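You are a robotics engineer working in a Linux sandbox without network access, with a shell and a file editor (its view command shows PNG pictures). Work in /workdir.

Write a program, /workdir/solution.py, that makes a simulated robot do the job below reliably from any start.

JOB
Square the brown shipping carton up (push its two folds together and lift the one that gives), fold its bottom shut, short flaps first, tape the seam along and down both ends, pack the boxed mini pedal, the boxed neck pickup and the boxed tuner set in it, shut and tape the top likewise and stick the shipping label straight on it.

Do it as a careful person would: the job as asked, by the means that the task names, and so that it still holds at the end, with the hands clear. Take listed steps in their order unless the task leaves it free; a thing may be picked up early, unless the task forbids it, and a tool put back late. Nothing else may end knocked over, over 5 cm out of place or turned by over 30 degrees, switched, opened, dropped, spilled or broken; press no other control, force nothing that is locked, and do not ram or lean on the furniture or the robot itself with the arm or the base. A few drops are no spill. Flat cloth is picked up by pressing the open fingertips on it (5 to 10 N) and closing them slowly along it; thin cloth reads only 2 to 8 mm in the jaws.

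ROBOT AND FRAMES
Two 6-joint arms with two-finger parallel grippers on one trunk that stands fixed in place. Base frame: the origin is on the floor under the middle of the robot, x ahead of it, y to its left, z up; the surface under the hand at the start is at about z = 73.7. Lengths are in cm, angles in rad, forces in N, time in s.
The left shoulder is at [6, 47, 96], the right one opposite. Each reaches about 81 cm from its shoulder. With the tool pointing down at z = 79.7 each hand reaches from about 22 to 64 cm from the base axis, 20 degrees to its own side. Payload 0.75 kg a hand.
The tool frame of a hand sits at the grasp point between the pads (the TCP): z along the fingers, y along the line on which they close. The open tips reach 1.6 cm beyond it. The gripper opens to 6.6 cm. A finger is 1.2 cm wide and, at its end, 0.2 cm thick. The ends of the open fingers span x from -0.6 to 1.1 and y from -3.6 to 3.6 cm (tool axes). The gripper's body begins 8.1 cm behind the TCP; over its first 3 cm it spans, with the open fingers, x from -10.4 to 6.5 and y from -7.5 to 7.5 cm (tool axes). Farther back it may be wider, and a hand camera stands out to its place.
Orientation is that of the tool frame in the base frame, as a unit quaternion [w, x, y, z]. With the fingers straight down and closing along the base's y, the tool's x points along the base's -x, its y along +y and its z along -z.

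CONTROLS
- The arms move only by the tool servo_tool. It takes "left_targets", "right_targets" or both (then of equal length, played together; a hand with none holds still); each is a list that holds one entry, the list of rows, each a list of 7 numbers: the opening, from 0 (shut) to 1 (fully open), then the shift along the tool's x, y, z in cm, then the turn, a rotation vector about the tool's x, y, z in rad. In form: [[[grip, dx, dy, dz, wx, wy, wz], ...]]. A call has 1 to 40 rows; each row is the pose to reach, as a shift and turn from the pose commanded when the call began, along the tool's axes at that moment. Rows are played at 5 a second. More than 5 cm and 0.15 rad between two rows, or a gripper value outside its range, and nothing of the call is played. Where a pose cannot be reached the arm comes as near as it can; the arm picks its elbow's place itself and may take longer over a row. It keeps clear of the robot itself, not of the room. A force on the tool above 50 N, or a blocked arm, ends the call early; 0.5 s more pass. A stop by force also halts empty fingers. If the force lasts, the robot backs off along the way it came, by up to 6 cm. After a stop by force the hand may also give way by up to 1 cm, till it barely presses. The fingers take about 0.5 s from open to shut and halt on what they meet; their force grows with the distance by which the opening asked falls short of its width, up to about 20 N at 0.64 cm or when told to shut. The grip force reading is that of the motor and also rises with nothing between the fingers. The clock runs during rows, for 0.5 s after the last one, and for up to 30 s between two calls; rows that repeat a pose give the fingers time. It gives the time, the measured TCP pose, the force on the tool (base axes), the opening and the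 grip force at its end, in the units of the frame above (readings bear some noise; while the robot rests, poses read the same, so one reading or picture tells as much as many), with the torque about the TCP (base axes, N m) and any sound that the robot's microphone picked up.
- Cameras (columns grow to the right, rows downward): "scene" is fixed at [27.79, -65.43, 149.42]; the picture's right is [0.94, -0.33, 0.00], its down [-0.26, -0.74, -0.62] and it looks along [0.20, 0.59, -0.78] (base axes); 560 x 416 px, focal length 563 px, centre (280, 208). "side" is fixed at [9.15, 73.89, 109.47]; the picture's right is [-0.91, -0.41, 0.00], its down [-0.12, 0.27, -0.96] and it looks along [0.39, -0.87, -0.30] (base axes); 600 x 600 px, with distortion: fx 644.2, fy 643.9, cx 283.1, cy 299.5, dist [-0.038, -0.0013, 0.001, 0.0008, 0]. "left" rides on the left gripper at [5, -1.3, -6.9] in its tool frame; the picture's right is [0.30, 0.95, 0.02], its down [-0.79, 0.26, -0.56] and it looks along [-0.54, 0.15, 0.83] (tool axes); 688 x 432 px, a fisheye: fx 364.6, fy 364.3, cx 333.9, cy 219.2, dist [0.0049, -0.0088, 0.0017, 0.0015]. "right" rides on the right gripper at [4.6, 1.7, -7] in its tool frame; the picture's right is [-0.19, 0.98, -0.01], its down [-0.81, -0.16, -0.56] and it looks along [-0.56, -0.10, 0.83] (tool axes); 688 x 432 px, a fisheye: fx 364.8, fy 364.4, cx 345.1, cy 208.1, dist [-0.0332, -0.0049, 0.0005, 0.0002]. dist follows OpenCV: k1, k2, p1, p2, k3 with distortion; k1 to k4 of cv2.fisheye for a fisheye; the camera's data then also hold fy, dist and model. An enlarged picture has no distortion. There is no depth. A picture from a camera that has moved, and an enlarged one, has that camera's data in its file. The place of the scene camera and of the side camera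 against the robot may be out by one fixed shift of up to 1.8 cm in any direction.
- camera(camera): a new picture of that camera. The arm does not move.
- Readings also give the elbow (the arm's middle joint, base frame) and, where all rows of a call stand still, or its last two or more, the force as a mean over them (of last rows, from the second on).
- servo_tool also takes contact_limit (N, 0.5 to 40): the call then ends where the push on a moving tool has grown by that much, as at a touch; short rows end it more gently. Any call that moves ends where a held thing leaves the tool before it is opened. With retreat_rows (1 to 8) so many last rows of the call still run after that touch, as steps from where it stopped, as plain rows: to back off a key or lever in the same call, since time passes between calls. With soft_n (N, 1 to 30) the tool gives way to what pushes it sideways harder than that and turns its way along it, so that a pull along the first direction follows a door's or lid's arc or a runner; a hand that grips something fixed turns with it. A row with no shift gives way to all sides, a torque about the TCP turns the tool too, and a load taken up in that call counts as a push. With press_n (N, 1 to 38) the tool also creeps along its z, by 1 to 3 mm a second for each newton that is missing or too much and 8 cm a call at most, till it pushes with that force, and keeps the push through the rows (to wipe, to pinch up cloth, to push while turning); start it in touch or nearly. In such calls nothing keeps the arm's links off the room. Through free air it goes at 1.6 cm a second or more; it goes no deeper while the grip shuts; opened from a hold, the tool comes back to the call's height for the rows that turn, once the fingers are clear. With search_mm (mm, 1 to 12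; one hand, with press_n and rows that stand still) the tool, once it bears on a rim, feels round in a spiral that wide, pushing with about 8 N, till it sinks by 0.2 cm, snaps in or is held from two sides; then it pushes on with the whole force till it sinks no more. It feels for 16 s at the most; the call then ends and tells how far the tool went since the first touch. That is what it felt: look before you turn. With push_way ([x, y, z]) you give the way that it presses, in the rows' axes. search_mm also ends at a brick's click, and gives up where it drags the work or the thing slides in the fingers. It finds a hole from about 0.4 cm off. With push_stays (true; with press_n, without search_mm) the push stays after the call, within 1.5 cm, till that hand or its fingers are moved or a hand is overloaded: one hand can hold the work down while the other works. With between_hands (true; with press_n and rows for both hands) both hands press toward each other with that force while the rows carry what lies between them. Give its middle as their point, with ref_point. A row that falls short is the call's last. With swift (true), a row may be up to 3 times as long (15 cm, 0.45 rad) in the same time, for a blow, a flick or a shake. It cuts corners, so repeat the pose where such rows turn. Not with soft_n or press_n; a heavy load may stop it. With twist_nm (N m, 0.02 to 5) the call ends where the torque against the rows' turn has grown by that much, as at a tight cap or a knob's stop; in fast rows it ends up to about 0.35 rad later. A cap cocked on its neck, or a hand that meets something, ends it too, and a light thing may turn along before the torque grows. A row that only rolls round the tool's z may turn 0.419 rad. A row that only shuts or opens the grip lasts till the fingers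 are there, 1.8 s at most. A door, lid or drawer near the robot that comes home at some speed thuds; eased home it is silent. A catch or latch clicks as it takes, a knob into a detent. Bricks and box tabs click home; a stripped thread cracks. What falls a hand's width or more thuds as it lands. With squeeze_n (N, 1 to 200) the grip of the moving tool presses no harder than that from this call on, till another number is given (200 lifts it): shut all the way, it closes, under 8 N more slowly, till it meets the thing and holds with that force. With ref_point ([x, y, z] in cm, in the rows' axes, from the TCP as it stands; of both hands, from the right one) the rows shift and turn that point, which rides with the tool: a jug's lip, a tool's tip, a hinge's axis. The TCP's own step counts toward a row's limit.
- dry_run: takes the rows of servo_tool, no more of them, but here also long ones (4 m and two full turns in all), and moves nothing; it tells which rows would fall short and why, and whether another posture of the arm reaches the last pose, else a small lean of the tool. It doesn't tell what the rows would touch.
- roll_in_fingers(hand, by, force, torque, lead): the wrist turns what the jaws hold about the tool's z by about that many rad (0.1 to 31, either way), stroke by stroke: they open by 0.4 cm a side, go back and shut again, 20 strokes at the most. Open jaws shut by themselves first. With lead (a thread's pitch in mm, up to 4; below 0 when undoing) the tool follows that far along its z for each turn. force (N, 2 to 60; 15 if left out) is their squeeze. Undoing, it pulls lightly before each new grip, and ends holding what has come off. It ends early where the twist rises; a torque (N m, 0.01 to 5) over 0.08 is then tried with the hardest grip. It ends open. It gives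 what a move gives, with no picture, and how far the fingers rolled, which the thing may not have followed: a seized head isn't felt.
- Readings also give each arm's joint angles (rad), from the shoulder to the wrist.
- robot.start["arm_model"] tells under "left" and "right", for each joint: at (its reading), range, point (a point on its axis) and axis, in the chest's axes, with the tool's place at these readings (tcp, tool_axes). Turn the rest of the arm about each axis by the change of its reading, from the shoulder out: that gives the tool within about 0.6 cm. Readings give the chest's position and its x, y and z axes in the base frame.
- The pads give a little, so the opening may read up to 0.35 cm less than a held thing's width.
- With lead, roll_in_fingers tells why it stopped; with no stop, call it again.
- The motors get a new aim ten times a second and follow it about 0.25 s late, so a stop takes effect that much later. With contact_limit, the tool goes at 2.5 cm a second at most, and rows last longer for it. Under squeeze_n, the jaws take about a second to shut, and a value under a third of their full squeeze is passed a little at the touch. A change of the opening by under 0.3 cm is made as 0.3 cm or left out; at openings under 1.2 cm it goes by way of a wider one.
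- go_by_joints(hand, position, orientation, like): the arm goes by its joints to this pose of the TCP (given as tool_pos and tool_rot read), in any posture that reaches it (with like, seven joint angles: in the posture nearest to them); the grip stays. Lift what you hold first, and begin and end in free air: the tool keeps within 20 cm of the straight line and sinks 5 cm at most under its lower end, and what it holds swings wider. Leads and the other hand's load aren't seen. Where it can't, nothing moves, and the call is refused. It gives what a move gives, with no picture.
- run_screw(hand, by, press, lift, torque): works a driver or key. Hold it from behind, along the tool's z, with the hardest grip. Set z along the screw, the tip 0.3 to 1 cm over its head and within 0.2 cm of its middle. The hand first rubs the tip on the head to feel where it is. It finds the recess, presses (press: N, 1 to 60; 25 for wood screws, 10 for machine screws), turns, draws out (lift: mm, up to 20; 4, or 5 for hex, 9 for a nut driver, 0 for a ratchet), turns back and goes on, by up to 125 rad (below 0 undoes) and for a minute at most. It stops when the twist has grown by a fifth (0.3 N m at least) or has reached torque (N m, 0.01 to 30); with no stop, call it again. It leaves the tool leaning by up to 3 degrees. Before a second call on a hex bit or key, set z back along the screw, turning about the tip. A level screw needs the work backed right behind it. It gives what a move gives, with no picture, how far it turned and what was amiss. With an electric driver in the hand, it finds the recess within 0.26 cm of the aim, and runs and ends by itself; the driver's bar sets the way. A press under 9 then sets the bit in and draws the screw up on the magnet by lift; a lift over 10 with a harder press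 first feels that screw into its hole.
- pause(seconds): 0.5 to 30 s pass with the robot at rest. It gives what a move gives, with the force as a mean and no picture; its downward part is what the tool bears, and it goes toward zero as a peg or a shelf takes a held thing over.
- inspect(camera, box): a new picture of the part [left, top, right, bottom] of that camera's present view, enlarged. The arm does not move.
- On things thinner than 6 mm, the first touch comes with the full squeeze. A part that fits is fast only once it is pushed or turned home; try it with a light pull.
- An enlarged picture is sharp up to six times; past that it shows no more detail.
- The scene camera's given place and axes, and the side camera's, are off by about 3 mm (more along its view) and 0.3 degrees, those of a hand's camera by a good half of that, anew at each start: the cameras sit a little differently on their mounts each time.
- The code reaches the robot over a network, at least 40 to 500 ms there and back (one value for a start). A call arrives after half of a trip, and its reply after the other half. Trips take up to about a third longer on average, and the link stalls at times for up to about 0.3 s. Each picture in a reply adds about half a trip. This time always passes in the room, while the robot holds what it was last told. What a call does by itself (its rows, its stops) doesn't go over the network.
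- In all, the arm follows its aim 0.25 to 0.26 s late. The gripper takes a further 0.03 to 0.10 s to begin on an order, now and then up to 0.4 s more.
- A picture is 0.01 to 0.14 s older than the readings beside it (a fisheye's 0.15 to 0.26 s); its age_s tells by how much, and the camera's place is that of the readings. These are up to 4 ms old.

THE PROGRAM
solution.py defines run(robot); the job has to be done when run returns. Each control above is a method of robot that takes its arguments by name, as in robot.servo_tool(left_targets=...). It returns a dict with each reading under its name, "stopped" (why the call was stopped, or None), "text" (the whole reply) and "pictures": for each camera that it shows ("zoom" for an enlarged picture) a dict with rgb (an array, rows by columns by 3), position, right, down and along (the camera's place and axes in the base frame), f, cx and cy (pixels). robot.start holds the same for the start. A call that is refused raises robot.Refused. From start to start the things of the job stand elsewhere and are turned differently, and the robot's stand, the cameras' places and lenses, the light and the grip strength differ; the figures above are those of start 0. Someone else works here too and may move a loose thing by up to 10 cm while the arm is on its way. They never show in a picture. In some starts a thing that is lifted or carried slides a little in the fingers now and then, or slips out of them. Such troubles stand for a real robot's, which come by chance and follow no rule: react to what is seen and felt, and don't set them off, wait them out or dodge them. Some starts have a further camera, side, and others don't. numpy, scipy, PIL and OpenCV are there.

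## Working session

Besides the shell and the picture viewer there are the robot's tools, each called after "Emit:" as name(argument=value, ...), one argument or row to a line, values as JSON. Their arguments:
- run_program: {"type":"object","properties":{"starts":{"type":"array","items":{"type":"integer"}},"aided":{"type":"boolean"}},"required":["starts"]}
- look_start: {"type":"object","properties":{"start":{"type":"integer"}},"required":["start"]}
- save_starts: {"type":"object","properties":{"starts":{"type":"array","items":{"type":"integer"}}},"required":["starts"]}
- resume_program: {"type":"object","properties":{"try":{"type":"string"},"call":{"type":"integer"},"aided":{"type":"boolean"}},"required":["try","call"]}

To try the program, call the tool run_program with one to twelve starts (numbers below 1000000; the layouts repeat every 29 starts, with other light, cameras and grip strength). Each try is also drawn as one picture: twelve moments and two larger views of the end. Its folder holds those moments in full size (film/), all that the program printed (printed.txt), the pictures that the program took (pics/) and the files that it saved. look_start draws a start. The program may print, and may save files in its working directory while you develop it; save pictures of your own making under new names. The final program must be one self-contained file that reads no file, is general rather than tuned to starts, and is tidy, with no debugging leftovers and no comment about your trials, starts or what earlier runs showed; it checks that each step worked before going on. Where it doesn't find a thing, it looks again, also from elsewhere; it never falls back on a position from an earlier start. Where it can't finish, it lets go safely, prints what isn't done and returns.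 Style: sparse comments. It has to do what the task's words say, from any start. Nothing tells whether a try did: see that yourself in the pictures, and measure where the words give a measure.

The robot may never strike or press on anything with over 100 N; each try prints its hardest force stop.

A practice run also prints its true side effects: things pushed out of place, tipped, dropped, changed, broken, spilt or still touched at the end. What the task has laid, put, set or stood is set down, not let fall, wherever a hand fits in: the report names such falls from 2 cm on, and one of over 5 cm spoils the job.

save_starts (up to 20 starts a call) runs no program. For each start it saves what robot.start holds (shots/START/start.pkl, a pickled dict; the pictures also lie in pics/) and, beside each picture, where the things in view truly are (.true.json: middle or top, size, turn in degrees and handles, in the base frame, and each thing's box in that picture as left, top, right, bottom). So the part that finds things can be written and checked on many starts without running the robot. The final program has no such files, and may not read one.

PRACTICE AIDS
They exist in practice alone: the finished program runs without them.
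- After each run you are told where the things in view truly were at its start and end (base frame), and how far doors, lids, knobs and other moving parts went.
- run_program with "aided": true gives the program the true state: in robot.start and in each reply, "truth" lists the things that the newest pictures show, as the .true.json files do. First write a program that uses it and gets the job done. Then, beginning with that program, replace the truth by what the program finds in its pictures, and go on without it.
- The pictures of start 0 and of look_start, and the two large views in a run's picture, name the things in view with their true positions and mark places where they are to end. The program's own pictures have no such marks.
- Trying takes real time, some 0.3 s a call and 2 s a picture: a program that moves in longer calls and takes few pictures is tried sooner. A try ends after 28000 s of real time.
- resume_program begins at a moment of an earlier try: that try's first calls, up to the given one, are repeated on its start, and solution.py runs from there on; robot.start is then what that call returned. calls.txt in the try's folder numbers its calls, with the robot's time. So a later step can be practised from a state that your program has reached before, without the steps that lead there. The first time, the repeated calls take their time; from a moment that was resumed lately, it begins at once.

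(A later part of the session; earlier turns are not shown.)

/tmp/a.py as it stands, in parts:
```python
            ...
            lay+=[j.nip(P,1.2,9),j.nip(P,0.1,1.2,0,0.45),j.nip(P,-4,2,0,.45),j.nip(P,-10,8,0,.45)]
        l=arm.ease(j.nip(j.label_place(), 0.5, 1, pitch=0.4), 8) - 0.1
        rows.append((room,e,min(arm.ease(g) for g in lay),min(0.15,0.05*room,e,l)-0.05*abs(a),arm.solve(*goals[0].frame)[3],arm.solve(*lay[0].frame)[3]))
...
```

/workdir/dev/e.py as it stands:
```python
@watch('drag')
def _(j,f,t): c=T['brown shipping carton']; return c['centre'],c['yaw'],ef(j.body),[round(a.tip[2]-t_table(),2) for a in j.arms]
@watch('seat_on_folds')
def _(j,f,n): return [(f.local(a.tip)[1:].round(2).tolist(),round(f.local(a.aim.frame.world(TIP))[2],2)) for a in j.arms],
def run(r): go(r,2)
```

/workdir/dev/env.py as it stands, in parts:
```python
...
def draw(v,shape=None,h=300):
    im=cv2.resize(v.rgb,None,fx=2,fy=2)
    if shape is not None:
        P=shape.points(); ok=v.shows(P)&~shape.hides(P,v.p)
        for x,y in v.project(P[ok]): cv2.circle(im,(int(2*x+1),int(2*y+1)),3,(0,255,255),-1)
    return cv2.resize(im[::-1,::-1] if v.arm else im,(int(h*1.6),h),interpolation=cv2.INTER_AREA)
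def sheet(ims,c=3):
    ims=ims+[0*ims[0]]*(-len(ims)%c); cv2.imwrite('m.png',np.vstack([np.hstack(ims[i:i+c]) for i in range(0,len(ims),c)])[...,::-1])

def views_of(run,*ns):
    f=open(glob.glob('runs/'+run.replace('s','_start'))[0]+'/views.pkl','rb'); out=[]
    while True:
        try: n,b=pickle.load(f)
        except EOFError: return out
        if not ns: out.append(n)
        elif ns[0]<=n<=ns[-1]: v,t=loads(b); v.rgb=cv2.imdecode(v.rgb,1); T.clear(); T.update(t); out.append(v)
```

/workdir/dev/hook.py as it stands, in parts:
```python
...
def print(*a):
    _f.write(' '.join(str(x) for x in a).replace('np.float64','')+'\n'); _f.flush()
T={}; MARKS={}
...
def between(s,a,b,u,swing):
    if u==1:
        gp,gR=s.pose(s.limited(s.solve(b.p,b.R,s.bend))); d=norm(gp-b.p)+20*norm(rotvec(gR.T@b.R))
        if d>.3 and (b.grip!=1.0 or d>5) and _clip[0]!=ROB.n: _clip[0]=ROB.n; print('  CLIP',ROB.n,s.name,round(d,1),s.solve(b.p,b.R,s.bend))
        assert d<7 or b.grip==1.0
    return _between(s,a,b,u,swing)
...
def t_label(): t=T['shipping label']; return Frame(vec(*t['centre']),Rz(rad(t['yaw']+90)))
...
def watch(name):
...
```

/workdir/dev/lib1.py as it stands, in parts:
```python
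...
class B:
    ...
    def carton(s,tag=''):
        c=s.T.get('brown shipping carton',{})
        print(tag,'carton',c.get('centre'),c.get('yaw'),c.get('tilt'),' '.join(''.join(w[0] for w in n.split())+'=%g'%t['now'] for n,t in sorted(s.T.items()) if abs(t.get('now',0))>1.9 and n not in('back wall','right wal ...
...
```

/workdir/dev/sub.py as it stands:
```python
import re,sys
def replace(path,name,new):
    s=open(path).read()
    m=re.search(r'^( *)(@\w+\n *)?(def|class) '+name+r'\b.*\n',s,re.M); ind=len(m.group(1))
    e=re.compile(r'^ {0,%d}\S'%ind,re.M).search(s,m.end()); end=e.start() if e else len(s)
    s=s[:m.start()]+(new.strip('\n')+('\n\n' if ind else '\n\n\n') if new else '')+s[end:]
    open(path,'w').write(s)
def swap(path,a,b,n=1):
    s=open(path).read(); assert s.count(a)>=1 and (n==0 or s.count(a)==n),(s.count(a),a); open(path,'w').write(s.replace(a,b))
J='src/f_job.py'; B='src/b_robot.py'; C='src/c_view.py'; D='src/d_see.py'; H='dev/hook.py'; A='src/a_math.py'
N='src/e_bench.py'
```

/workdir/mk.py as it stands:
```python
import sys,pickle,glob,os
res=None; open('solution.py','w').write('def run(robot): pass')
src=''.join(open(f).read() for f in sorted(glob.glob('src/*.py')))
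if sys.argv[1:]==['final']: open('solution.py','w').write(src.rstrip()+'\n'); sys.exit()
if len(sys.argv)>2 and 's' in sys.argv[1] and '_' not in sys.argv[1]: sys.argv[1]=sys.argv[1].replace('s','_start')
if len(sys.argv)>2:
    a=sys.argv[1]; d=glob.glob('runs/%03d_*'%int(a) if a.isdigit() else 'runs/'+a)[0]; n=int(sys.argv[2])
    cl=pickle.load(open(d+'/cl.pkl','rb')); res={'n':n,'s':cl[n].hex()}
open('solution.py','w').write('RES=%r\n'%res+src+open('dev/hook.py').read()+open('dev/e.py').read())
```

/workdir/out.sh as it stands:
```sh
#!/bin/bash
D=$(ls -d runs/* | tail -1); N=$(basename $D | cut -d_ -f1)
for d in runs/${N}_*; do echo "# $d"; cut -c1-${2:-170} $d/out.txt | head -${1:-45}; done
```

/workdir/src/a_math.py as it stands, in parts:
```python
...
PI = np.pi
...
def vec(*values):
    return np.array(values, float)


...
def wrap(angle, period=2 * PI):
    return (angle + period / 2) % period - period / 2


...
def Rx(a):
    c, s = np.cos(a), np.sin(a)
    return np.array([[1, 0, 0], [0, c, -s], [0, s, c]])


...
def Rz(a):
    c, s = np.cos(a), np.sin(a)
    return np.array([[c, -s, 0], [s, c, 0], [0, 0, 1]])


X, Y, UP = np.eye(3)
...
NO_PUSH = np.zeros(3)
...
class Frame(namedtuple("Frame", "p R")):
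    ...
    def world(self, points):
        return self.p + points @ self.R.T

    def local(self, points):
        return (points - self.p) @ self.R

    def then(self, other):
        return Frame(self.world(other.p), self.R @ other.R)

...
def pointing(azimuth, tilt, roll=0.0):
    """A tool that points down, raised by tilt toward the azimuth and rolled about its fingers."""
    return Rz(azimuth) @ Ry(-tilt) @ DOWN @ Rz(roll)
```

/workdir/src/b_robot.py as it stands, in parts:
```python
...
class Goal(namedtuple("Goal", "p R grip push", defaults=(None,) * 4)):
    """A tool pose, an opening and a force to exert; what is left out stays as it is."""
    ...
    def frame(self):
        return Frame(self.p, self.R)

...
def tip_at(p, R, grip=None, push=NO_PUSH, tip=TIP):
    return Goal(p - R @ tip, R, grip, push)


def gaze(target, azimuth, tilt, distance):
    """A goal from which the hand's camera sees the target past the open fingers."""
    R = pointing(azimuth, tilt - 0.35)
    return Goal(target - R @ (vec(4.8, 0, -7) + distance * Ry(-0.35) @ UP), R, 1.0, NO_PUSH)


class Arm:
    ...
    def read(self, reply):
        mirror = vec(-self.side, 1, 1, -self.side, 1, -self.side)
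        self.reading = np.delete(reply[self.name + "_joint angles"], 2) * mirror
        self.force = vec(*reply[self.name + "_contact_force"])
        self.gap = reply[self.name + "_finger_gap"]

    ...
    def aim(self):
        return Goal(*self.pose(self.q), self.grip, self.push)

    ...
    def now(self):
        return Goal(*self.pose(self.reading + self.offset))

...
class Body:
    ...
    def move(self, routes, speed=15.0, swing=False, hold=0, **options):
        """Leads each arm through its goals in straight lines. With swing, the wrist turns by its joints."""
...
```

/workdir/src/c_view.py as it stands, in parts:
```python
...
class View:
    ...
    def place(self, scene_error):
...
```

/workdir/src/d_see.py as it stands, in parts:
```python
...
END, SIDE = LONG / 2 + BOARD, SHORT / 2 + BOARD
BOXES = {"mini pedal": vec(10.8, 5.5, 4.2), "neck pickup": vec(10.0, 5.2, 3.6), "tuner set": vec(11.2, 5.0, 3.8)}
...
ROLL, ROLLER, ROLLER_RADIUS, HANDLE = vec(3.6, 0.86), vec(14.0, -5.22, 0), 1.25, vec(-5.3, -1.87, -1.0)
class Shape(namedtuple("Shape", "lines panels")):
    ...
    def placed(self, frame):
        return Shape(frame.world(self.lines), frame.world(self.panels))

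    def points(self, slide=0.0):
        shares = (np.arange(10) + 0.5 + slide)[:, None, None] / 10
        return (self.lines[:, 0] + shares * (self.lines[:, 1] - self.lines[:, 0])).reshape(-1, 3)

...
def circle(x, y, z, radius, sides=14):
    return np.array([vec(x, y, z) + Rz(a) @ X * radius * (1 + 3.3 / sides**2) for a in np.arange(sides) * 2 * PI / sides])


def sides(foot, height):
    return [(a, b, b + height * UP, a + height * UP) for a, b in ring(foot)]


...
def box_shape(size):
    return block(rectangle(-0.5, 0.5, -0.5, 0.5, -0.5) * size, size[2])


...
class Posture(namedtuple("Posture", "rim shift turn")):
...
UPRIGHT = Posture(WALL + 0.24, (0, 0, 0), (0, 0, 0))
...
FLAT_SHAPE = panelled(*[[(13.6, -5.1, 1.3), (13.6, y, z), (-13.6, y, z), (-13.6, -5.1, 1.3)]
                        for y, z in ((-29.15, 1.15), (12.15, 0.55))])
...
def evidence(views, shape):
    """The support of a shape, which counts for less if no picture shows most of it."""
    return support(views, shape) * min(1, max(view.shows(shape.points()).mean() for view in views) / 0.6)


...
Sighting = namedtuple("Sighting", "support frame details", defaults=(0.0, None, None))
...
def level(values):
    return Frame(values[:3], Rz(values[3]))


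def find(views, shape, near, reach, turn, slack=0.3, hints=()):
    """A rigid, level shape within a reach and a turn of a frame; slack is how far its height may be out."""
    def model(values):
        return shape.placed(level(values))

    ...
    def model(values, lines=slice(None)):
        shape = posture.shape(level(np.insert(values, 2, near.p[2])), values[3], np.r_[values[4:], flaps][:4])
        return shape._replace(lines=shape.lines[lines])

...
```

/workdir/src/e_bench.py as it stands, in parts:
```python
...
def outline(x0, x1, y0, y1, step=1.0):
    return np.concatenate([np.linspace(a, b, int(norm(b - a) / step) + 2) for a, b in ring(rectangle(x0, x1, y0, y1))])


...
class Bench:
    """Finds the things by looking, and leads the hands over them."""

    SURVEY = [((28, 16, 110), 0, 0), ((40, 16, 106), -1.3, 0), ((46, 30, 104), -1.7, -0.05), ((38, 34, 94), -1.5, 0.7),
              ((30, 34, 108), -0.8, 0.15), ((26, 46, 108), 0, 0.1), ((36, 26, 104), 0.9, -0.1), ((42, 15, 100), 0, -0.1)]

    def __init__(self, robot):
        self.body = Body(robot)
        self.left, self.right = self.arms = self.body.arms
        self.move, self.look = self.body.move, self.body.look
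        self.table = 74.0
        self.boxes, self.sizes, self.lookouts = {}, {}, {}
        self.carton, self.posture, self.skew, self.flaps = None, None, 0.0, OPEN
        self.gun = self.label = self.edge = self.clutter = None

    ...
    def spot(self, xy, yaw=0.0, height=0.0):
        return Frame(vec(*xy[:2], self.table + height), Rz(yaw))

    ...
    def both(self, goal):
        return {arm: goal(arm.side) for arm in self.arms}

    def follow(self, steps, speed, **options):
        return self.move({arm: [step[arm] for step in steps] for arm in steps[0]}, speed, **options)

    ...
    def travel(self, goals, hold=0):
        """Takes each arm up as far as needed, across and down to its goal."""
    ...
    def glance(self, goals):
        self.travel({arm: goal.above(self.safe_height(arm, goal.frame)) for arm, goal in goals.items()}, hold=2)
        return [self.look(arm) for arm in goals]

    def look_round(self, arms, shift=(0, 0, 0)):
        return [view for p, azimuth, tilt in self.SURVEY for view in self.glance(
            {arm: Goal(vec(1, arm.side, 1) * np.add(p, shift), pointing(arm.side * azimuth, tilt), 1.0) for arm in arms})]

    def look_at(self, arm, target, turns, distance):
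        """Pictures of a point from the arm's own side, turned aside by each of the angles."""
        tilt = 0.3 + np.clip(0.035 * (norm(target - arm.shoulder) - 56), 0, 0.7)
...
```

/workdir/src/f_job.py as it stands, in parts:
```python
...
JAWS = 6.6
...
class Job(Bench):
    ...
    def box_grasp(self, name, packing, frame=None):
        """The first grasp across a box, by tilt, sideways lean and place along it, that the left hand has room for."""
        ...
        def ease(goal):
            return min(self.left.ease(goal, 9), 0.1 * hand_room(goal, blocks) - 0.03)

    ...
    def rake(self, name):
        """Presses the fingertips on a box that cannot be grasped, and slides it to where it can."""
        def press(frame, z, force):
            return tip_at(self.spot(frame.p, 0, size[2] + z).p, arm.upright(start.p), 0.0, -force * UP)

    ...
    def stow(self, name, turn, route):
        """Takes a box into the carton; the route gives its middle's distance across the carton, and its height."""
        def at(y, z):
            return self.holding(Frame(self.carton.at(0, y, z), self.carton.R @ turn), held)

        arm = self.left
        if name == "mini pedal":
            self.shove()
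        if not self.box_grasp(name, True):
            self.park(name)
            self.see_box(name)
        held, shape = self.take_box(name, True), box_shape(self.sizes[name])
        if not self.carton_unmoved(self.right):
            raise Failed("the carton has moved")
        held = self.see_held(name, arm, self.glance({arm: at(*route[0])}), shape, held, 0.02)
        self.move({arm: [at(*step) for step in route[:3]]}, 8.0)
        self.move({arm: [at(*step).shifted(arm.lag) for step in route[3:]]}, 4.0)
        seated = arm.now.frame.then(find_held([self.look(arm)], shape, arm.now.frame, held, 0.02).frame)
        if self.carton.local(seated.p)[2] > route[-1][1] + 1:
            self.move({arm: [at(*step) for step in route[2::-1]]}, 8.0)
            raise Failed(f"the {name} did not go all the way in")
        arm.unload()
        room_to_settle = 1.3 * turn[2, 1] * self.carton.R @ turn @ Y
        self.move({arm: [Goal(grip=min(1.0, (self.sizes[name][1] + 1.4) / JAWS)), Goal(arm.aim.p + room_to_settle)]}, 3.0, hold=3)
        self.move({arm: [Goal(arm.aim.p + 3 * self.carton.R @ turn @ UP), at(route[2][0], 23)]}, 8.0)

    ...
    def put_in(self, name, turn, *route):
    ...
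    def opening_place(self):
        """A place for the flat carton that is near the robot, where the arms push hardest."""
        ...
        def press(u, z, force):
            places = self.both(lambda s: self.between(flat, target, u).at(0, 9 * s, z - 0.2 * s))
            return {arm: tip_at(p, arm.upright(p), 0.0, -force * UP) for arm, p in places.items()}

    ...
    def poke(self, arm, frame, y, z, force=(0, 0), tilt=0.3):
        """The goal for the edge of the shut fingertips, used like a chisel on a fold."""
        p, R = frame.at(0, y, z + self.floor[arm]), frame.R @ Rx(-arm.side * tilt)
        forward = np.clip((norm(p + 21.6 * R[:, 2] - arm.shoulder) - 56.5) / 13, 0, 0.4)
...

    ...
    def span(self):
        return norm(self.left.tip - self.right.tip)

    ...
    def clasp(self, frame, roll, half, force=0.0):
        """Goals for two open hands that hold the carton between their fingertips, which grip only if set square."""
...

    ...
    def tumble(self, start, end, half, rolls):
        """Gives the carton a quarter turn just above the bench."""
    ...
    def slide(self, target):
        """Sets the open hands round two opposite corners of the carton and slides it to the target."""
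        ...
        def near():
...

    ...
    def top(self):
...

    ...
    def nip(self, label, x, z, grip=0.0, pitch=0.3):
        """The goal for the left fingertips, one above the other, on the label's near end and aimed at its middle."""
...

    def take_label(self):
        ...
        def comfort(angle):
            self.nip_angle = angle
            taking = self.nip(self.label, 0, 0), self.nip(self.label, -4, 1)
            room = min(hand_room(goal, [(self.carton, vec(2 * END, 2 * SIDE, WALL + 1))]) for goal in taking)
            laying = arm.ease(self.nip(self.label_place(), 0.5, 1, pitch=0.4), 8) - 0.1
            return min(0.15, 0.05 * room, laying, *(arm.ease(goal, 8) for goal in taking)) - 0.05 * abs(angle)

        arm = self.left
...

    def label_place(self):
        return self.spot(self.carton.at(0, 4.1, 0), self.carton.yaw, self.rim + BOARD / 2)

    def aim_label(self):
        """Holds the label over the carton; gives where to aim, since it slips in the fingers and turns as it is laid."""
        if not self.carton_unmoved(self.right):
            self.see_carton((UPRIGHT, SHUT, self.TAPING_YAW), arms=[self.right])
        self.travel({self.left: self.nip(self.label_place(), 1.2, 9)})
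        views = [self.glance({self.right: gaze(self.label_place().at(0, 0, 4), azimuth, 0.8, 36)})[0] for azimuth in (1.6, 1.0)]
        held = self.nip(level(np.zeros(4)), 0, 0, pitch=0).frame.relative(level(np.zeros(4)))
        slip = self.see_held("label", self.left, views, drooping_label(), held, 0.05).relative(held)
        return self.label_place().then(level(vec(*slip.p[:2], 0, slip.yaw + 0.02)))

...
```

```bash
cd /workdir && python3 - <<'E'
exec(open('dev/sub.py').read())
swap(J,'''            laying = arm.ease(self.nip(self.label_place(), 0.5, 1, pitch=0.4), 8) - 0.1
            return min(0.15, 0.05 * room, laying, *(arm.ease(goal, 8) for goal in taking)) - 0.05 * abs(angle)
''','''            laying = [self.nip(self.label_place(turn), 0, 1, pitch=0.45) for turn in (-0.03, 0.08)]
            return min(0.15, 0.05 * room, *(arm.ease(goal, 8) for goal in (*taking, *laying))) - 0.05 * abs(angle)
''')
swap(J,'''    def label_place(self):
        return self.spot(self.carton.at(0, 4.1, 0), self.carton.yaw, self.rim''','''    def label_place(self, turn=0.0):
        return self.spot(self.carton.at(0, 4.1, 0), self.carton.yaw + turn, self.rim''')
swap('/tmp/a.py',"l=arm.ease(j.nip(j.label_place(), 0.5, 1, pitch=0.4), 8) - 0.1","l=min(arm.ease(j.nip(j.label_place(t), 0, 1, pitch=0.45), 8) for t in(-.03,.08))")
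E
python3 /tmp/a.py; awk 'length>120 {print FILENAME":"FNR": "$0}' src/*.py
```

```text
140s30 1 [66. 15.] -0.07 angle 0.00 [7.52 0.31 0.48 0.15 2.16 1.98]
140s33 4 [60.  8.] 0.23 angle -0.65 [ 4.57  0.36  0.14  0.12  2.65 -2.46]
140s34 5 [58. 22.] 0.11 angle 0.00 [6.58 0.43 0.52 0.15 2.05 2.04]
140s35 6 [62.  8.] -0.08 angle -0.20 [3.71 0.33 0.43 0.14 2.38 2.53]
140s38 9 [62. 12.] -0.04 angle -0.05 [3.37 0.38 0.5  0.15 2.11 2.08]
140s40 11 [59. 15.] -0.04 angle 0.00 [5.06 0.41 0.49 0.15 2.1  2.04]
140s46 17 [58. 14.] 0.66 angle -0.80 [ 2.03  0.42  0.45  0.06  2.21 -2.06]
140s48 19 [59. 23.] 0.12 angle 0.00 [7.43 0.47 0.5  0.15 2.06 2.02]
146s58 0 [55. 27.] 0.05 angle 0.00 [12.66  0.56  0.49  0.15  2.3   2.01]
146s60 2 [62. 20.] 0.27 angle -0.10 [4.02 0.37 0.48 0.15 1.89 2.22]
146s61 3 [60. 22.] 0.49 angle -0.20 [3.96 0.39 0.39 0.14 1.76 2.49]
146s65 7 [57. 27.] 0.1 angle 0.00 [10.57  0.57  0.47  0.15  2.2   1.95]
146s66 8 [62. 32.] 0.39 angle 0.00 [9.66 0.44 0.48 0.15 1.86 1.96]
146s68 10 [56. 15.] -0.44 angle 0.00 [10.74  0.17  0.48  0.15  2.86  1.99]
146s70 12 [68. 16.] 0.42 angle -0.30 [3.99 0.22 0.21 0.14 1.85 2.81]
146s71 13 [67. 20.] -0.5 angle -0.05 [21.49  0.22  0.46  0.15 -2.81  2.04]
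146s72 14 [52. 21.] 0.11 angle 0.00 [4.18 0.52 0.5  0.15 1.94 1.96]
146s73 15 [65. 21.] -0.29 angle 0.00 [17.08  0.15  0.52  0.15  2.89  2.03]
151s24 24 [58.  8.] 0.13 angle -0.40 [1.77 0.37 0.01 0.05 2.34 3.02]
151s50 21 [68. 15.] 0.66 angle -0.65 [ 5.02  0.27  0.22  0.12  1.95 -2.36]
151s53 24 [58.  8.] 0.13 angle -0.65 [ 5.91  0.19  0.04  0.07  2.84 -2.55]
151s54 25 [65. 12.] 0.27 angle -0.30 [2.92 0.25 0.16 0.13 1.99 2.87]
151s55 26 [62.  5.] -0.56 angle 0.05 [4.56 0.22 0.49 0.15 2.8  1.91]
151s56 27 [62. 12.] 0.48 angle -0.70 [ 5.06  0.37  0.18  0.12  2.32 -2.41]
151s57 28 [59. 13.] -0.28 angle 0.00 [7.31 0.41 0.52 0.15 2.52 2.  ]
151s82 24 [58.  8.] 0.14 angle -0.65 [ 5.68  0.19  0.14  0.12  2.84 -2.46]
src/d_see.py:47:     return np.array([vec(x, y, z) + Rz(a) @ X * radius * (1 + 3.3 / sides**2) for a in np.arange(sides) * 2 * PI / sides])
src/d_see.py:85:               + sides(circle(*ROLL, -2.4, 5.1), 4.8) + [circle(*ROLL, z, 5, 12)[k::3] for k in range(3) for z in (-2.4, 2.4)])
src/d_see.py:263:     return Sighting(evidence(views, model(values)), level(np.insert(values, 2, near.p[2])), (posture, values[3], values[4:]))
src/d_see.py:269:         left, middle, right = (warmth[:, abs(across - shift - y) < half].mean(1) for y, half in ((4, 0.7), (0, 1.3), (-4, 0.7)))
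src/e_bench.py:29:               ((30, 34, 108), -0.8, 0.15), ((26, 46, 108), 0, 0.1), ((36, 26, 104), 0.9, -0.1), ((42, 15, 100), 0, -0.1)]
src/e_bench.py:94:             {arm: Goal(vec(1, arm.side, 1) * np.add(p, shift), pointing(arm.side * azimuth, tilt), 1.0) for arm in arms})]
src/e_bench.py:172:             views = self.glance(self.both(lambda s: gaze(self.carton.at(0, 10 * s - 8.5, 0), -s * azimuth, tilt, distance)))
src/e_bench.py:180:         """Tells which state the erected carton is in, each a posture, flap angles and a rough yaw; gives the pictures."""
src/e_bench.py:185:                 views += self.glance({arm: gaze(target, -arm.side * azimuth, tilt, distance) for arm in arms or self.arms})
src/f_job.py:87:         blocks += [(self.spot(box.p, box.yaw), self.sizes[other] - 1.3) for other, box in self.boxes.items() if other != name]
src/f_job.py:97:             goal = max((tip_at(frame.p + R @ vec(along, 0, size[2] / 2 - 2.4), R @ Rx(sideways) @ pointing(0, tilt), 1.0)
src/f_job.py:141:             room += [self.between(self.carton, self.opening_place(), u).world(np.r_[board, outline(-2.5, 2.5, 12, 16.5)])
src/f_job.py:156:         points = [box_shape(self.sizes[other]).placed(box).points() for other, box in self.boxes.items() if other != name]
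src/f_job.py:174:             if self.edge.local(end.p)[0] > 3 and self.box_grasp(name, False, before) and self.box_grasp(name, False, end):
src/f_job.py:176:                 self.move({arm: [press(start, 0.4, 0), press(start, 0.1, 5), press(end, 0.1, 5), press(end, 4, 0)]}, 4.0)
src/f_job.py:227:         self.move({arm: [Goal(grip=min(1.0, (self.sizes[name][1] + 1.4) / JAWS)), Goal(arm.aim.p + room_to_settle)]}, 3.0, hold=3)
src/f_job.py:277:         self.put_in("mini pedal", Rz(PI / 2), (1.5, 23), (1.5, 19), (2.7, 15), (2.7, 8), (3.7, 7.5), (3.2, 7.5), (3.2, 2.4))
src/f_job.py:380:         self.move({self.right: [self.poke(self.right, home, y, z, tilt=0.55) for y, z in ((-13.5, 19.5), (-20, 24))]}, 8.0)
src/f_job.py:405:             if abs(self.span() - 2 * half) > 1.2 or not self.follow([self.clasp(*step, half, 7) for step in part], speed):
src/f_job.py:431:             self.tumble(self.spot(self.carton.at(9.45, 0, 0), self.carton.yaw, 14), self.spot(self.HOME - (3, 0), 0, 9.45),
src/f_job.py:476:             corners_in_reach = self.posture == UPRIGHT and max(abs(wrap(vec(yaw, self.carton.yaw) - self.TAPING_YAW))) < 0.6
src/f_job.py:497:                 self.move({arm: goals[arm]._replace(push=force * goals[arm].push) for arm, force in forces.items()}, 6.0)
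src/f_job.py:524:         """Some hands fold the long flaps on their sides, while others back the wall, so that the carton does not slide."""
src/f_job.py:538:         """Folds the left flap while the right hand, astride its own, backs the wall and holds a high short flap down."""
src/f_job.py:676:         self.move({self.left: [Goal(self.left.aim.p + self.top.R @ way, push=NO_PUSH) for way in ((0, 0, 3), (0, 8, 7))]}, 10.0)
src/f_job.py:714:         """Draws the strip over the far edge; if the gun has twisted, its roller sinks past the edge or catches on it."""
src/f_job.py:824:         """Holds the label over the carton; gives where to aim, since it slips in the fingers and turns as it is laid."""
src/f_job.py:828:         views = [self.glance({self.right: gaze(self.label_place().at(0, 0, 4), azimuth, 0.8, 36)})[0] for azimuth in (1.6, 1.0)]
src/f_job.py:837:             return [tip_at(place.at(x, 0, z), R, 0.55, -force * UP) for z, force in ((2.5, 0), (0.5, 0), (0.4, 6), (2.5, 0))]
```

```bash
cd /workdir && python3 - <<'E'
exec(open('dev/sub.py').read())
swap(J,'''            return min(0.15, 0.05 * room, *(arm.ease(goal, 8) for goal in (*taking, *laying))) - 0.05 * abs(angle)
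''','''            ease = min(*(arm.ease(goal, 8) for goal in taking), *map(arm.ease, laying))
            return min(0.15, 0.05 * room, ease) - 0.05 * abs(angle)
''')
swap('/tmp/a.py',"pitch=0.45), 8) for t","pitch=0.45)) for t")
# tidy long lines
swap(D,'''    return np.array([vec(x, y, z) + Rz(a) @ X * radius * (1 + 3.3 / sides**2) for a in np.arange(sides) * 2 * PI / sides])
''','''    spoke = X * radius * (1 + 3.3 / sides**2)
    return np.array([vec(x, y, z) + Rz(a) @ spoke for a in np.arange(sides) * 2 * PI / sides])
''')
swap(D,'''              + sides(circle(*ROLL, -2.4, 5.1), 4.8) + [circle(*ROLL, z, 5, 12)[k::3] for k in range(3) for z in (-2.4, 2.4)])
''','''              + sides(circle(*ROLL, -2.4, 5.1), 4.8)
              + [circle(*ROLL, z, 5, 12)[k::3] for k in range(3) for z in (-2.4, 2.4)])
''')
swap(D,'''    return Sighting(evidence(views, model(values)), level(np.insert(values, 2, near.p[2])), (posture, values[3], values[4:]))
''','''    frame = level(np.insert(values, 2, near.p[2]))
    return Sighting(evidence(views, model(values)), frame, (posture, values[3], values[4:]))
''')
swap(D,'''        left, middle, right = (warmth[:, abs(across - shift - y) < half].mean(1) for y, half in ((4, 0.7), (0, 1.3), (-4, 0.7)))
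''','''        left, middle, right = (warmth[:, abs(across - shift - y) < half].mean(1)
                               for y, half in ((4, 0.7), (0, 1.3), (-4, 0.7)))
''')
swap(N,'''    SURVEY = [((28, 16, 110), 0, 0), ((40, 16, 106), -1.3, 0), ((46, 30, 104), -1.7, -0.05), ((38, 34, 94), -1.5, 0.7),
              ((30, 34, 108), -0.8, 0.15), ((26, 46, 108), 0, 0.1), ((36, 26, 104), 0.9, -0.1), ((42, 15, 100), 0, -0.1)]
''','''    SURVEY = [((28, 16, 110), 0, 0), ((40, 16, 106), -1.3, 0), ((46, 30, 104), -1.7, -0.05),
              ((38, 34, 94), -1.5, 0.7), ((30, 34, 108), -0.8, 0.15), ((26, 46, 108), 0, 0.1),
              ((36, 26, 104), 0.9, -0.1), ((42, 15, 100), 0, -0.1)]
''')
replace(N,'look_round','''    def look_round(self, arms, shift=(0, 0, 0)):
        def station(side, p, azimuth, tilt):
            return Goal(vec(1, side, 1) * np.add(p, shift), pointing(side * azimuth, tilt), 1.0)

        return [view for pose in self.SURVEY for view in self.glance({arm: station(arm.side, *pose) for arm in arms})]
''')
swap(N,'''            views = self.glance(self.both(lambda s: gaze(self.carton.at(0, 10 * s - 8.5, 0), -s * azimuth, tilt, distance)))
            sighting = find(views, FLAT_SHAPE, self.carton, 12, 0.6)
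''','''            goals = self.both(lambda s: gaze(self.carton.at(0, 10 * s - 8.5, 0), -s * azimuth, tilt, distance))
            sighting = find(self.glance(goals), FLAT_SHAPE, self.carton, 12, 0.6)
''')
swap(N,'"""Tells which state the erected carton is in, each a posture, flap angles and a rough yaw; gives the pictures."""','"""Finds the carton in one of the states, each a posture, flap angles and a rough yaw; gives the pictures."""')
swap(N,'''                views += self.glance({arm: gaze(target, -arm.side * azimuth, tilt, distance) for arm in arms or self.arms})
''','''                views += self.glance({arm: gaze(target, -arm.side * azimuth, tilt, distance)
                                      for arm in arms or self.arms})
''')
swap(J,'''        blocks += [(self.spot(box.p, box.yaw), self.sizes[other] - 1.3) for other, box in self.boxes.items() if other != name]
''','''        blocks += [(self.spot(box.p, box.yaw), self.sizes[other] - 1.3)
                   for other, box in self.boxes.items() if other != name]
''')
swap(J,'''            goal = max((tip_at(frame.p + R @ vec(along, 0, size[2] / 2 - 2.4), R @ Rx(sideways) @ pointing(0, tilt), 1.0)
                        for R in (frame.R, frame.R @ Rz(PI))), key=ease)
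''','''            tip, tool = vec(along, 0, size[2] / 2 - 2.4), Rx(sideways) @ pointing(0, tilt)
            goal = max((tip_at(frame.p + R @ tip, R @ tool, 1.0) for R in (frame.R, frame.R @ Rz(PI))), key=ease)
''')
swap(J,'''            room += [self.between(self.carton, self.opening_place(), u).world(np.r_[board, outline(-2.5, 2.5, 12, 16.5)])
                     for u in (0.5, 0.75, 1)]
''','''            swept, place = np.r_[board, outline(-2.5, 2.5, 12, 16.5)], self.opening_place()
            room += [self.between(self.carton, place, u).world(swept) for u in (0.5, 0.75, 1)]
''')
swap(J,'''        points = [box_shape(self.sizes[other]).placed(box).points() for other, box in self.boxes.items() if other != name]
''','''        points = [box_shape(self.sizes[other]).placed(self.boxes[other]).points() for other in BOXES if other != name]
''')
swap(J,'''            if self.edge.local(end.p)[0] > 3 and self.box_grasp(name, False, before) and self.box_grasp(name, False, end):
                self.travel({arm: press(start, 2, 0)})
                self.move({arm: [press(start, 0.4, 0), press(start, 0.1, 5), press(end, 0.1, 5), press(end, 4, 0)]}, 4.0)
''','''            if self.edge.local(end.p)[0] > 3 and all(self.box_grasp(name, False, frame) for frame in (before, end)):
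                self.travel({arm: press(start, 2)})
                self.move({arm: [press(start, 0.4), press(start, 0.1, 5), press(end, 0.1, 5), press(end, 4)]}, 4.0)
''')
swap(J,"def press(frame, z, force):","def press(frame, z, force=0.0):")
swap(J,'''        self.move({arm: [Goal(grip=min(1.0, (self.sizes[name][1] + 1.4) / JAWS)), Goal(arm.aim.p + room_to_settle)]}, 3.0, hold=3)
''','''        loose = min(1.0, (self.sizes[name][1] + 1.4) / JAWS)
        self.move({arm: [Goal(grip=loose), Goal(arm.aim.p + room_to_settle)]}, 3.0, hold=3)
''')
swap(J,'''        self.put_in("mini pedal", Rz(PI / 2), (1.5, 23), (1.5, 19), (2.7, 15), (2.7, 8), (3.7, 7.5), (3.2, 7.5), (3.2, 2.4))
''','''        self.put_in("mini pedal", Rz(PI / 2), (1.5, 23), (1.5, 19), (2.7, 15), (2.7, 8),
                    (3.7, 7.5), (3.2, 7.5), (3.2, 2.4))
''')
swap(J,'''        self.move({self.right: [self.poke(self.right, home, y, z, tilt=0.55) for y, z in ((-13.5, 19.5), (-20, 24))]}, 8.0)
''','''        self.move({self.right: [self.poke(self.right, home, y, z, tilt=0.55)
                                for y, z in ((-13.5, 19.5), (-20, 24))]}, 8.0)
''')
swap(J,'''            if abs(self.span() - 2 * half) > 1.2 or not self.follow([self.clasp(*step, half, 7) for step in part], speed):
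''','''            held = abs(self.span() - 2 * half) <= 1.2
            if not (held and self.follow([self.clasp(*step, half, 7) for step in part], speed)):
''')
swap(J,'''            self.tumble(self.spot(self.carton.at(9.45, 0, 0), self.carton.yaw, 14), self.spot(self.HOME - (3, 0), 0, 9.45),
                        SIDE, (PI / 2, 0))
''','''            self.tumble(self.spot(self.carton.at(9.45, 0, 0), self.carton.yaw, 14),
                        self.spot(self.HOME - (3, 0), 0, 9.45), SIDE, (PI / 2, 0))
''')
swap(J,'''            corners_in_reach = self.posture == UPRIGHT and max(abs(wrap(vec(yaw, self.carton.yaw) - self.TAPING_YAW))) < 0.6
''','''            turned = max(abs(wrap(vec(yaw, self.carton.yaw) - self.TAPING_YAW)))
            corners_in_reach = self.posture == UPRIGHT and turned < 0.6
''')
swap(J,'''                self.move({arm: goals[arm]._replace(push=force * goals[arm].push) for arm, force in forces.items()}, 6.0)
''','''                self.move({arm: goals[arm]._replace(push=forces[arm] * goals[arm].push) for arm in forces}, 6.0)
''')
swap(J,'"""Some hands fold the long flaps on their sides, while others back the wall, so that the carton does not slide."""','"""Each hand folds the long flap on its side, or backs that wall so that the carton does not slide."""')
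swap(J,'"""Folds the left flap while the right hand, astride its own, backs the wall and holds a high short flap down."""','"""Folds the left flap while the right hand, astride its own, backs the wall and holds a short flap down."""')
swap(J,'''        self.move({self.left: [Goal(self.left.aim.p + self.top.R @ way, push=NO_PUSH) for way in ((0, 0, 3), (0, 8, 7))]}, 10.0)
''','''        arm = self.left
        self.move({arm: [Goal(arm.aim.p + self.top.R @ way, push=NO_PUSH) for way in ((0, 0, 3), (0, 8, 7))]}, 10.0)
''')
swap(J,'"""Draws the strip over the far edge; if the gun has twisted, its roller sinks past the edge or catches on it."""','"""Draws the strip over the far edge; a twisted gun\'s roller sinks past the edge or catches on it."""')
swap(J,'"""Holds the label over the carton; gives where to aim, since it slips in the fingers and turns as it is laid."""','"""Holds the label over the carton; gives where to aim, allowing for its slip and its turn as it is laid."""')
swap(J,'''        self.travel({self.left: self.nip(self.label_place(), 1.2, 9)})
        views = [self.glance({self.right: gaze(self.label_place().at(0, 0, 4), azimuth, 0.8, 36)})[0] for azimuth in (1.6, 1.0)]
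''','''        place = self.label_place()
        self.travel({self.left: self.nip(place, 1.2, 9)})
        views = [self.glance({self.right: gaze(place.at(0, 0, 4), azimuth, 0.8, 36)})[0] for azimuth in (1.6, 1.0)]
''')
swap(J,"return self.label_place().then(level(","return place.then(level(")
swap(J,'''            return [tip_at(place.at(x, 0, z), R, 0.55, -force * UP) for z, force in ((2.5, 0), (0.5, 0), (0.4, 6), (2.5, 0))]
''','''            return [tip_at(place.at(x, 0, z), R, 0.55, -force * UP)
                    for z, force in ((2.5, 0), (0.5, 0), (0.4, 6), (2.5, 0))]
''')
E
python3 /tmp/a.py | grep -E ' (4|12|17|21|24|25|27) \['; awk 'length>120 {print FILENAME":"FNR": "$0}' src/*.py; echo 'run=go' > dev/e.py; python3 mk.py 151s53 605
```

```text
140s33 4 [60.  8.] 0.23 angle -0.65 [ 4.57  0.36  0.14  0.12  2.65 -2.46]
140s46 17 [58. 14.] 0.66 angle -0.80 [ 2.03  0.42  0.45  0.06  2.21 -2.06]
146s70 12 [68. 16.] 0.42 angle -0.30 [3.99 0.22 0.21 0.14 1.85 2.81]
151s24 24 [58.  8.] 0.13 angle -0.40 [1.77 0.37 0.01 0.05 2.34 3.02]
151s50 21 [68. 15.] 0.66 angle -0.65 [ 5.02  0.27  0.22  0.12  1.95 -2.36]
151s53 24 [58.  8.] 0.13 angle -0.65 [ 5.91  0.19  0.04  0.07  2.84 -2.55]
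151s54 25 [65. 12.] 0.27 angle -0.30 [2.92 0.25 0.16 0.13 1.99 2.87]
151s56 27 [62. 12.] 0.48 angle -0.70 [ 5.06  0.37  0.18  0.12  2.32 -2.41]
151s82 24 [58.  8.] 0.14 angle -0.65 [ 5.68  0.19  0.14  0.12  2.84 -2.46]
```

Emit:
resume_program(
  try="151_start53",
  call=605,
  aided=true,
)

```text
start 53: the program ran to its end; ended at 1216 s after 34 calls; force stops 0; side effects: none; picture: runs/154_start53/film.png
truly, at the start (base frame, cm): brown shipping carton middle [39.0, -17.5, 73.4], turned -83.0 degrees; boxed mini pedal middle [34.2, 12.3, 75.3], turned 104.0 degrees; brown shipping carton inside top [34.6, -18.0, 82.0], turned -83.0 degrees; boxed neck pickup middle [36.3, -0.5, 75.0], turned 0.0 degrees; boxed tuner set middle [43.8, 14.0, 75.1], turned -92.0 degrees; shipping label middle [58.1, 8.6, 80.7], turned -82.0 degrees; brown shipping carton back wall middle [41.2, -34.3, 74.4], turned to 178.0 degrees (shut 90.0, open 0.0); brown shipping carton back top flap middle [50.5, -33.1, 74.4], turned to 0.0 degrees (shut 90.0, open 0.0); brown shipping carton left wall middle [38.6, -14.0, 74.1], turned to 2.0 degrees (shut 90.0, open 0.0); brown shipping carton front top flap middle [48.3, -16.3, 73.4], turned to 0.0 degrees (shut 90.0, open 0.0); brown shipping carton right wall middle [41.6, -37.8, 73.7], turned to 2.0 degrees (shut 90.0, open 0.0); brown shipping carton left top flap middle [47.5, -12.8, 74.1], turned to 0.0 degrees (shut 90.0, open 0.0); brown shipping carton back bottom flap middle [31.9, -35.5, 74.4], turned to 0.0 degrees (shut 90.0, open 0.0); brown shipping carton right top flap middle [50.5, -36.6, 73.7], turned to -0.0 degrees (shut 90.0, open 0.0); brown shipping carton front bottom flap middle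 [29.7, -18.6, 73.4], turned to 0.0 degrees (shut 90.0, open 0.0); brown shipping carton left bottom flap middle [29.6, -15.1, 74.1], turned to 0.0 degrees (shut 90.0, open 0.0)
truly, at the end (base frame, cm): brown shipping carton middle [38.0, -14.2, 78.4], turned 154.0 degrees; boxed mini pedal middle [42.5, -4.3, 75.6], turned -117.0 degrees; brown shipping carton inside top [41.8, -6.4, 74.0], turned 154.0 degrees; boxed neck pickup middle [39.1, -11.6, 75.7], turned -26.0 degrees; boxed tuner set middle [42.7, -4.0, 79.6], turned -116.0 degrees; shipping label middle [43.4, -2.5, 83.7], turned -112.0 degrees; power lead middle [35.8, 30.7, 73.5]; patch lead middle [39.2, 39.7, 73.6]; brown shipping carton front top flap middle [39.9, -10.3, 83.5], turned to 90.2 degrees (shut 90.0, open 0.0); power plug middle [44.4, 25.9, 73.8], turned -95.0 degrees; power plug middle [46.0, 28.4, 73.8], turned -122.0 degrees; patch plug middle [48.3, 34.4, 73.9], turned -102.0 degrees; brown shipping carton left top flap middle [48.5, -9.9, 83.1], turned to 90.0 degrees (shut 90.0, open 0.0); brown shipping carton right top flap middle [34.5, -2.6, 83.1], turned to 90.0 degrees (shut 90.0, open 0.0); power plug middle [48.8, 48.7, 73.7], turned -96.0 degrees; brown shipping carton back top flap middle [43.2, -2.2, 83.5], turned to 90.3 degrees (shut 90.0, open 0.0)
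truly, parts that move: brown shipping carton back wall turns from 90 (shut) to 0 (open) degrees: 178 at the start, 45 to 178 on the way, 92.2 at the end; brown shipping carton back top flap turns from 90 (shut) to 0 (open) degrees: 0 at the start, -0.5 to 90.3 on the way, 90.3 at the end; brown shipping carton left wall turns from 90 (shut) to 0 (open) degrees: 2 at the start, 2 to 135 on the way, 87.8 at the end; brown shipping carton front top flap turns from 90 (shut) to 0 (open) degrees: 0 at the start, -1.5 to 90.3 on the way, 90.2 at the end; brown shipping carton right wall turns from 90 (shut) to 0 (open) degrees: 2 at the start, 2 to 135 on the way, 87.8 at the end; brown shipping carton left top flap turns from 90 (shut) to 0 (open) degrees: 0 at the start, 0 to 150.9 on the way, 90 at the end; brown shipping carton back bottom flap turns from 90 (shut) to 0 (open) degrees: 0 at the start, 0 to 90.3 on the way, 90 at the end; brown shipping carton right top flap turns from 90 (shut) to 0 (open) degrees: -0 at the start, -2.4 to 149.1 on the way, 90 at the end
```

```bash
cd /workdir && ./out.sh 70 140
```

```text
# runs/154_start53
 see label 607 [0.48] [ 0.  -0.2  0.1] -0.3
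 confirm [0.42] [-0.1  0.   0.1] 0.4
 see unmoved True 0.39 0.27
 held [0.45] [-0.1  0.6  0.1] [-0.12  0.01  0.12]
 aim [-0.2  0.2] [ 0.5  4.2 16.6] [-0.1  4.1 10.5]
 see up 638 [0.35] [41.7 -6.4] -0.46 [90. 90. 90. 90.] -2.2 ([90, 90, 90, 90], '[ 0.1 -0.2  0. ] 0.1')
== mark sticking the label on 638 t 1210.0
 labelled [0.52]
label [-0.01  4.18 10.44] 4.4
```

```bash
cd /workdir && for f in runs/1[2345]*/out.txt; do l=$(grep '^label' $f); if [ -n "$l" ]; then s=$(echo $f | sed 's/.*start\([0-9]*\).*/\1/'); echo "$((s%29)) $(echo $f | cut -d/ -f2) $l $(grep ' held' $f | tail -1)"; fi; done | sort -n
```

```text
0 122_start0 label [ 0.03  4.18 10.67] -0.2  held [0.51] [-0.1  0.   0.1] [-0.04  0.02  0.02]
0 146_start58 label [ 0.05  4.34 10.67] -1.7  held [0.48] [-0.  -0.2 -0.2] [-0.04  0.02  0.01]
1 140_start30 label [ 0.14  3.96 10.42] -0.8  held [0.47] [-0.  -0.1 -0.4] [-0.03  0.02  0.  ]
2 146_start60 label [-0.    4.27 10.19] -1.3  held [0.47] [ 0.1  0.1 -0.1] [-0.05 -0.    0.02]
3 122_start3 label [-0.05  4.16 10.6 ] -1.1  held [0.49] [-0.1  0.1 -0.1] [-0.05  0.02  0.02]
3 146_start61 label [-0.04  4.11 10.55] -2.4  held [0.45] [-0.1  0.2 -0. ] [-0.05  0.01  0.02]
4 140_start33 label [ 0.1   4.11 10.8 ] -0.9  held [0.5] [-0.3  0.2  0.1] [-0.05  0.05  0.01]
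5 140_start34 label [ 0.25  3.84 10.61] -0.2  held [0.49] [-0.3  0.3 -0.2] [-0.04 -0.02  0.02]
6 120_start6 label [ 0.13  4.05 10.75] -1.5  held [0.46] [-0.2  0.  -0.3] [-0.03  0.06  0.  ]
6 121_start6 label [ 0.13  4.05 10.75] -0.5  held [0.49] [-0.2  0.  -0.2] [-0.06  0.    0.01]
6 140_start35 label [ 0.02  3.98 10.65] -1.4  held [0.48] [ 0.1 -0.1 -0.2] [-0.05 -0.    0.01]
7 122_start7 label [-0.08  4.23 10.47] -1.5  held [0.51] [-0.1 -0.1 -0. ] [-0.04  0.02  0.02]
7 146_start65 label [-0.04  4.19 10.58] -2.3  held [0.45] [-0.3 -0.1 -0.2] [-0.04  0.01  0.01]
8 122_start8 label [ 0.13  3.73 10.64] 0.2  held [0.47] [-0.4  0.2 -0.1] [-0.04  0.01  0.02]
8 146_start66 label [ 0.26  4.04 10.58] 0.5  held [0.47] [-0.2  0.1 -0.2] [-0.04  0.03  0.01]
9 140_start38 label [ 0.15  4.13 10.59] -1.5  held [0.48] [-0.2 -0.5 -0.2] [-0.04  0.03  0.01]
10 122_start10 label [ 0.15  3.96 10.62] -0.7  held [0.48] [-0.1  0.  -0. ] [-0.03  0.01  0.01]
10 146_start68 label [ 0.37  4.22 10.75] 0.5  held [0.46] [ 0.  -0.1 -0.4] [-0.03  0.   -0.  ]
11 140_start40 label [ 0.23  3.98 10.76] -0.2  held [0.45] [-0.4  0.1 -0.3] [-0.03  0.03  0.02]
12 122_start12 label [ 0.15  4.12 10.61] -3.5  held [0.48] [-0.3  0.4 -0.6] [-0.05  0.02  0.02]
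12 146_start70 label [ 0.04  3.94 10.72] -2.4  held [0.47] [-0.5  0.5 -0.6] [-0.04  0.04  0.02]
13 122_start13 label [ 0.07  4.18 10.64] -2.2  held [0.5] [-0.1  0.  -0.2] [-0.04  0.    0.01]
13 146_start71 label [ 0.02  4.14 10.42] -3.2  held [0.5] [ 0.1  0.2 -0. ] [-0.04  0.03  0.03]
14 122_start14 label [ 0.08  4.27 10.71] -1.4  held [0.48] [-0.2 -0.2 -0.2] [-0.04  0.01  0.01]
14 146_start72 label [ 0.07  4.14 10.86] 0.0  held [0.45] [-0.3 -0.1 -0.2] [-0.03  0.03  0.02]
15 122_start15 label [ 0.01  3.96 10.83] -2.0  held [0.47] [-0.3  0.   0.1] [-0.03  0.01  0.02]
15 146_start73 label [-0.07  3.96 10.58] -1.4  held [0.46] [-0.4  0.2 -0.1] [-0.03  0.01  0.02]
16 122_start16 label [ 0.28  4.12 10.76] 0.3  held [0.5] [ 0.   0.2 -0.3] [-0.03  0.    0.02]
17 140_start46 label [ 0.17  4.28 10.65] -2.1  held [0.46] [-0.3  0.2 -0.4] [-0.04  0.05 -0.01]
17 140_start75 label [ 0.26  4.22 10.48] -2.5  held [0.48] [-0.4  0.1 -0.2] [-0.05 -0.01 -0.01]
19 140_start48 label [ 0.01  4.18 10.68] -1.9  held [0.5] [-0.3 -0.  -0. ] [-0.04  0.01  0.01]
21 151_start50 label [ 0.06  4.14 10.57] -0.7  held [0.51] [-0.3  0.2 -0.3] [-0.06 -0.01  0.  ]
24 151_start24 label [-0.    3.34 10.7 ] -3.1  held [0.48] [-0.7 -0.  -0.3] [-0.04 -0.03  0.02]
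24 151_start82 label [-0.19  3.49 10.68] -2.3  held [0.46] [-0.4  0.2 -0.3] [-0.05  0.01  0.01]
24 154_start53 label [-0.01  4.18 10.44] 4.4  held [0.45] [-0.1  0.6  0.1] [-0.12  0.01  0.12]
25 151_start54 label [ 0.1   4.05 10.67] -1.6  held [0.53] [-0.1 -0.1 -0.3] [-0.05  0.02  0.  ]
26 151_start55 label [-0.02  4.18 10.36] 1.0  held [0.49] [ 0.1  0.3 -0. ] [-0.03  0.01  0.03]
27 151_start56 label [-0.07  3.81 10.81] -1.8  held [0.48] [-0.5  0.1 -0.4] [-0.05  0.01 -0.01]
28 151_start57 label [ 0.04  4.09 10.52] -0.2  held [0.48] [-0.2  0.1 -0.1] [-0.03 -0.01  0.02]
```

```bash
cd /workdir && python3 - <<'E'
exec(open('dev/env.py').read())
print(views_of('154s53'))
V=views_of('154s53',605,640)
sheet([draw(v,None,300) for v in V][:9],3)
E
grep -n '' runs/154_start53/calls.txt | tail -36 | cut -c1-100 | head -24
```

```text
[607, 611, 616, 621, 623, 634, 635, 637, 638]
604:604 1137.0 s camera
605:605 1137.0 s camera
606:606 1139.7 s servo_tool
607:607 1139.8 s camera
608:608 1141.0 s servo_tool
609:609 1149.6 s servo_tool
610:610 1151.1 s servo_tool
611:611 1151.2 s camera
612:612 1153.5 s servo_tool
613:613 1155.3 s servo_tool
614:614 1158.5 s servo_tool
615:615 1161.7 s servo_tool
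616:616 1161.7 s camera
617:617 1162.6 s servo_tool
618:618 1171.2 s servo_tool
619:619 1173.6 s servo_tool
620:620 1175.8 s servo_tool
621:621 1175.9 s camera
622:622 1178.3 s servo_tool
623:623 1178.4 s camera
624:624 1181.8 s servo_tool
625:625 1184.0 s servo_tool
626:626 1185.7 s servo_tool
627:627 1186.9 s servo_tool
```

View /workdir/m.png

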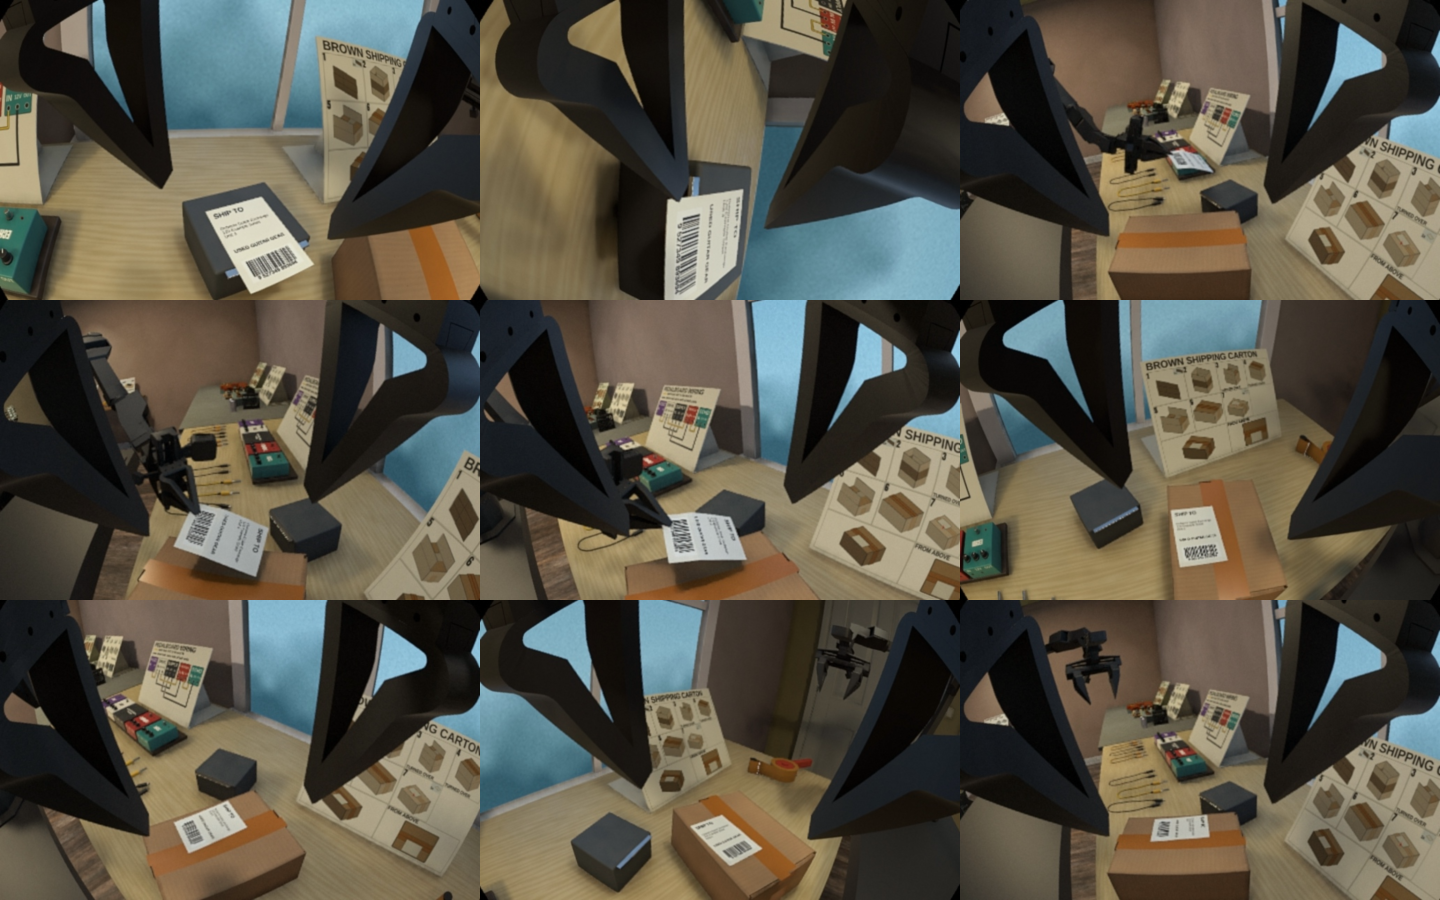

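```bash
cd /workdir && cat > dev/e.py <<'E'
@watch('lay_label')
def _(j): t=T['shipping label']; l=t_label(); return round(j.nip_angle,2),j.carton.local(l.p).round(1),round(np.degrees(l.yaw-j.carton.yaw),1),t['tilt'],j.left.now.frame.local(l.p).round(1),j.left.q
run=go
E
python3 mk.py 151s82 539
```

```text
(no output)
```

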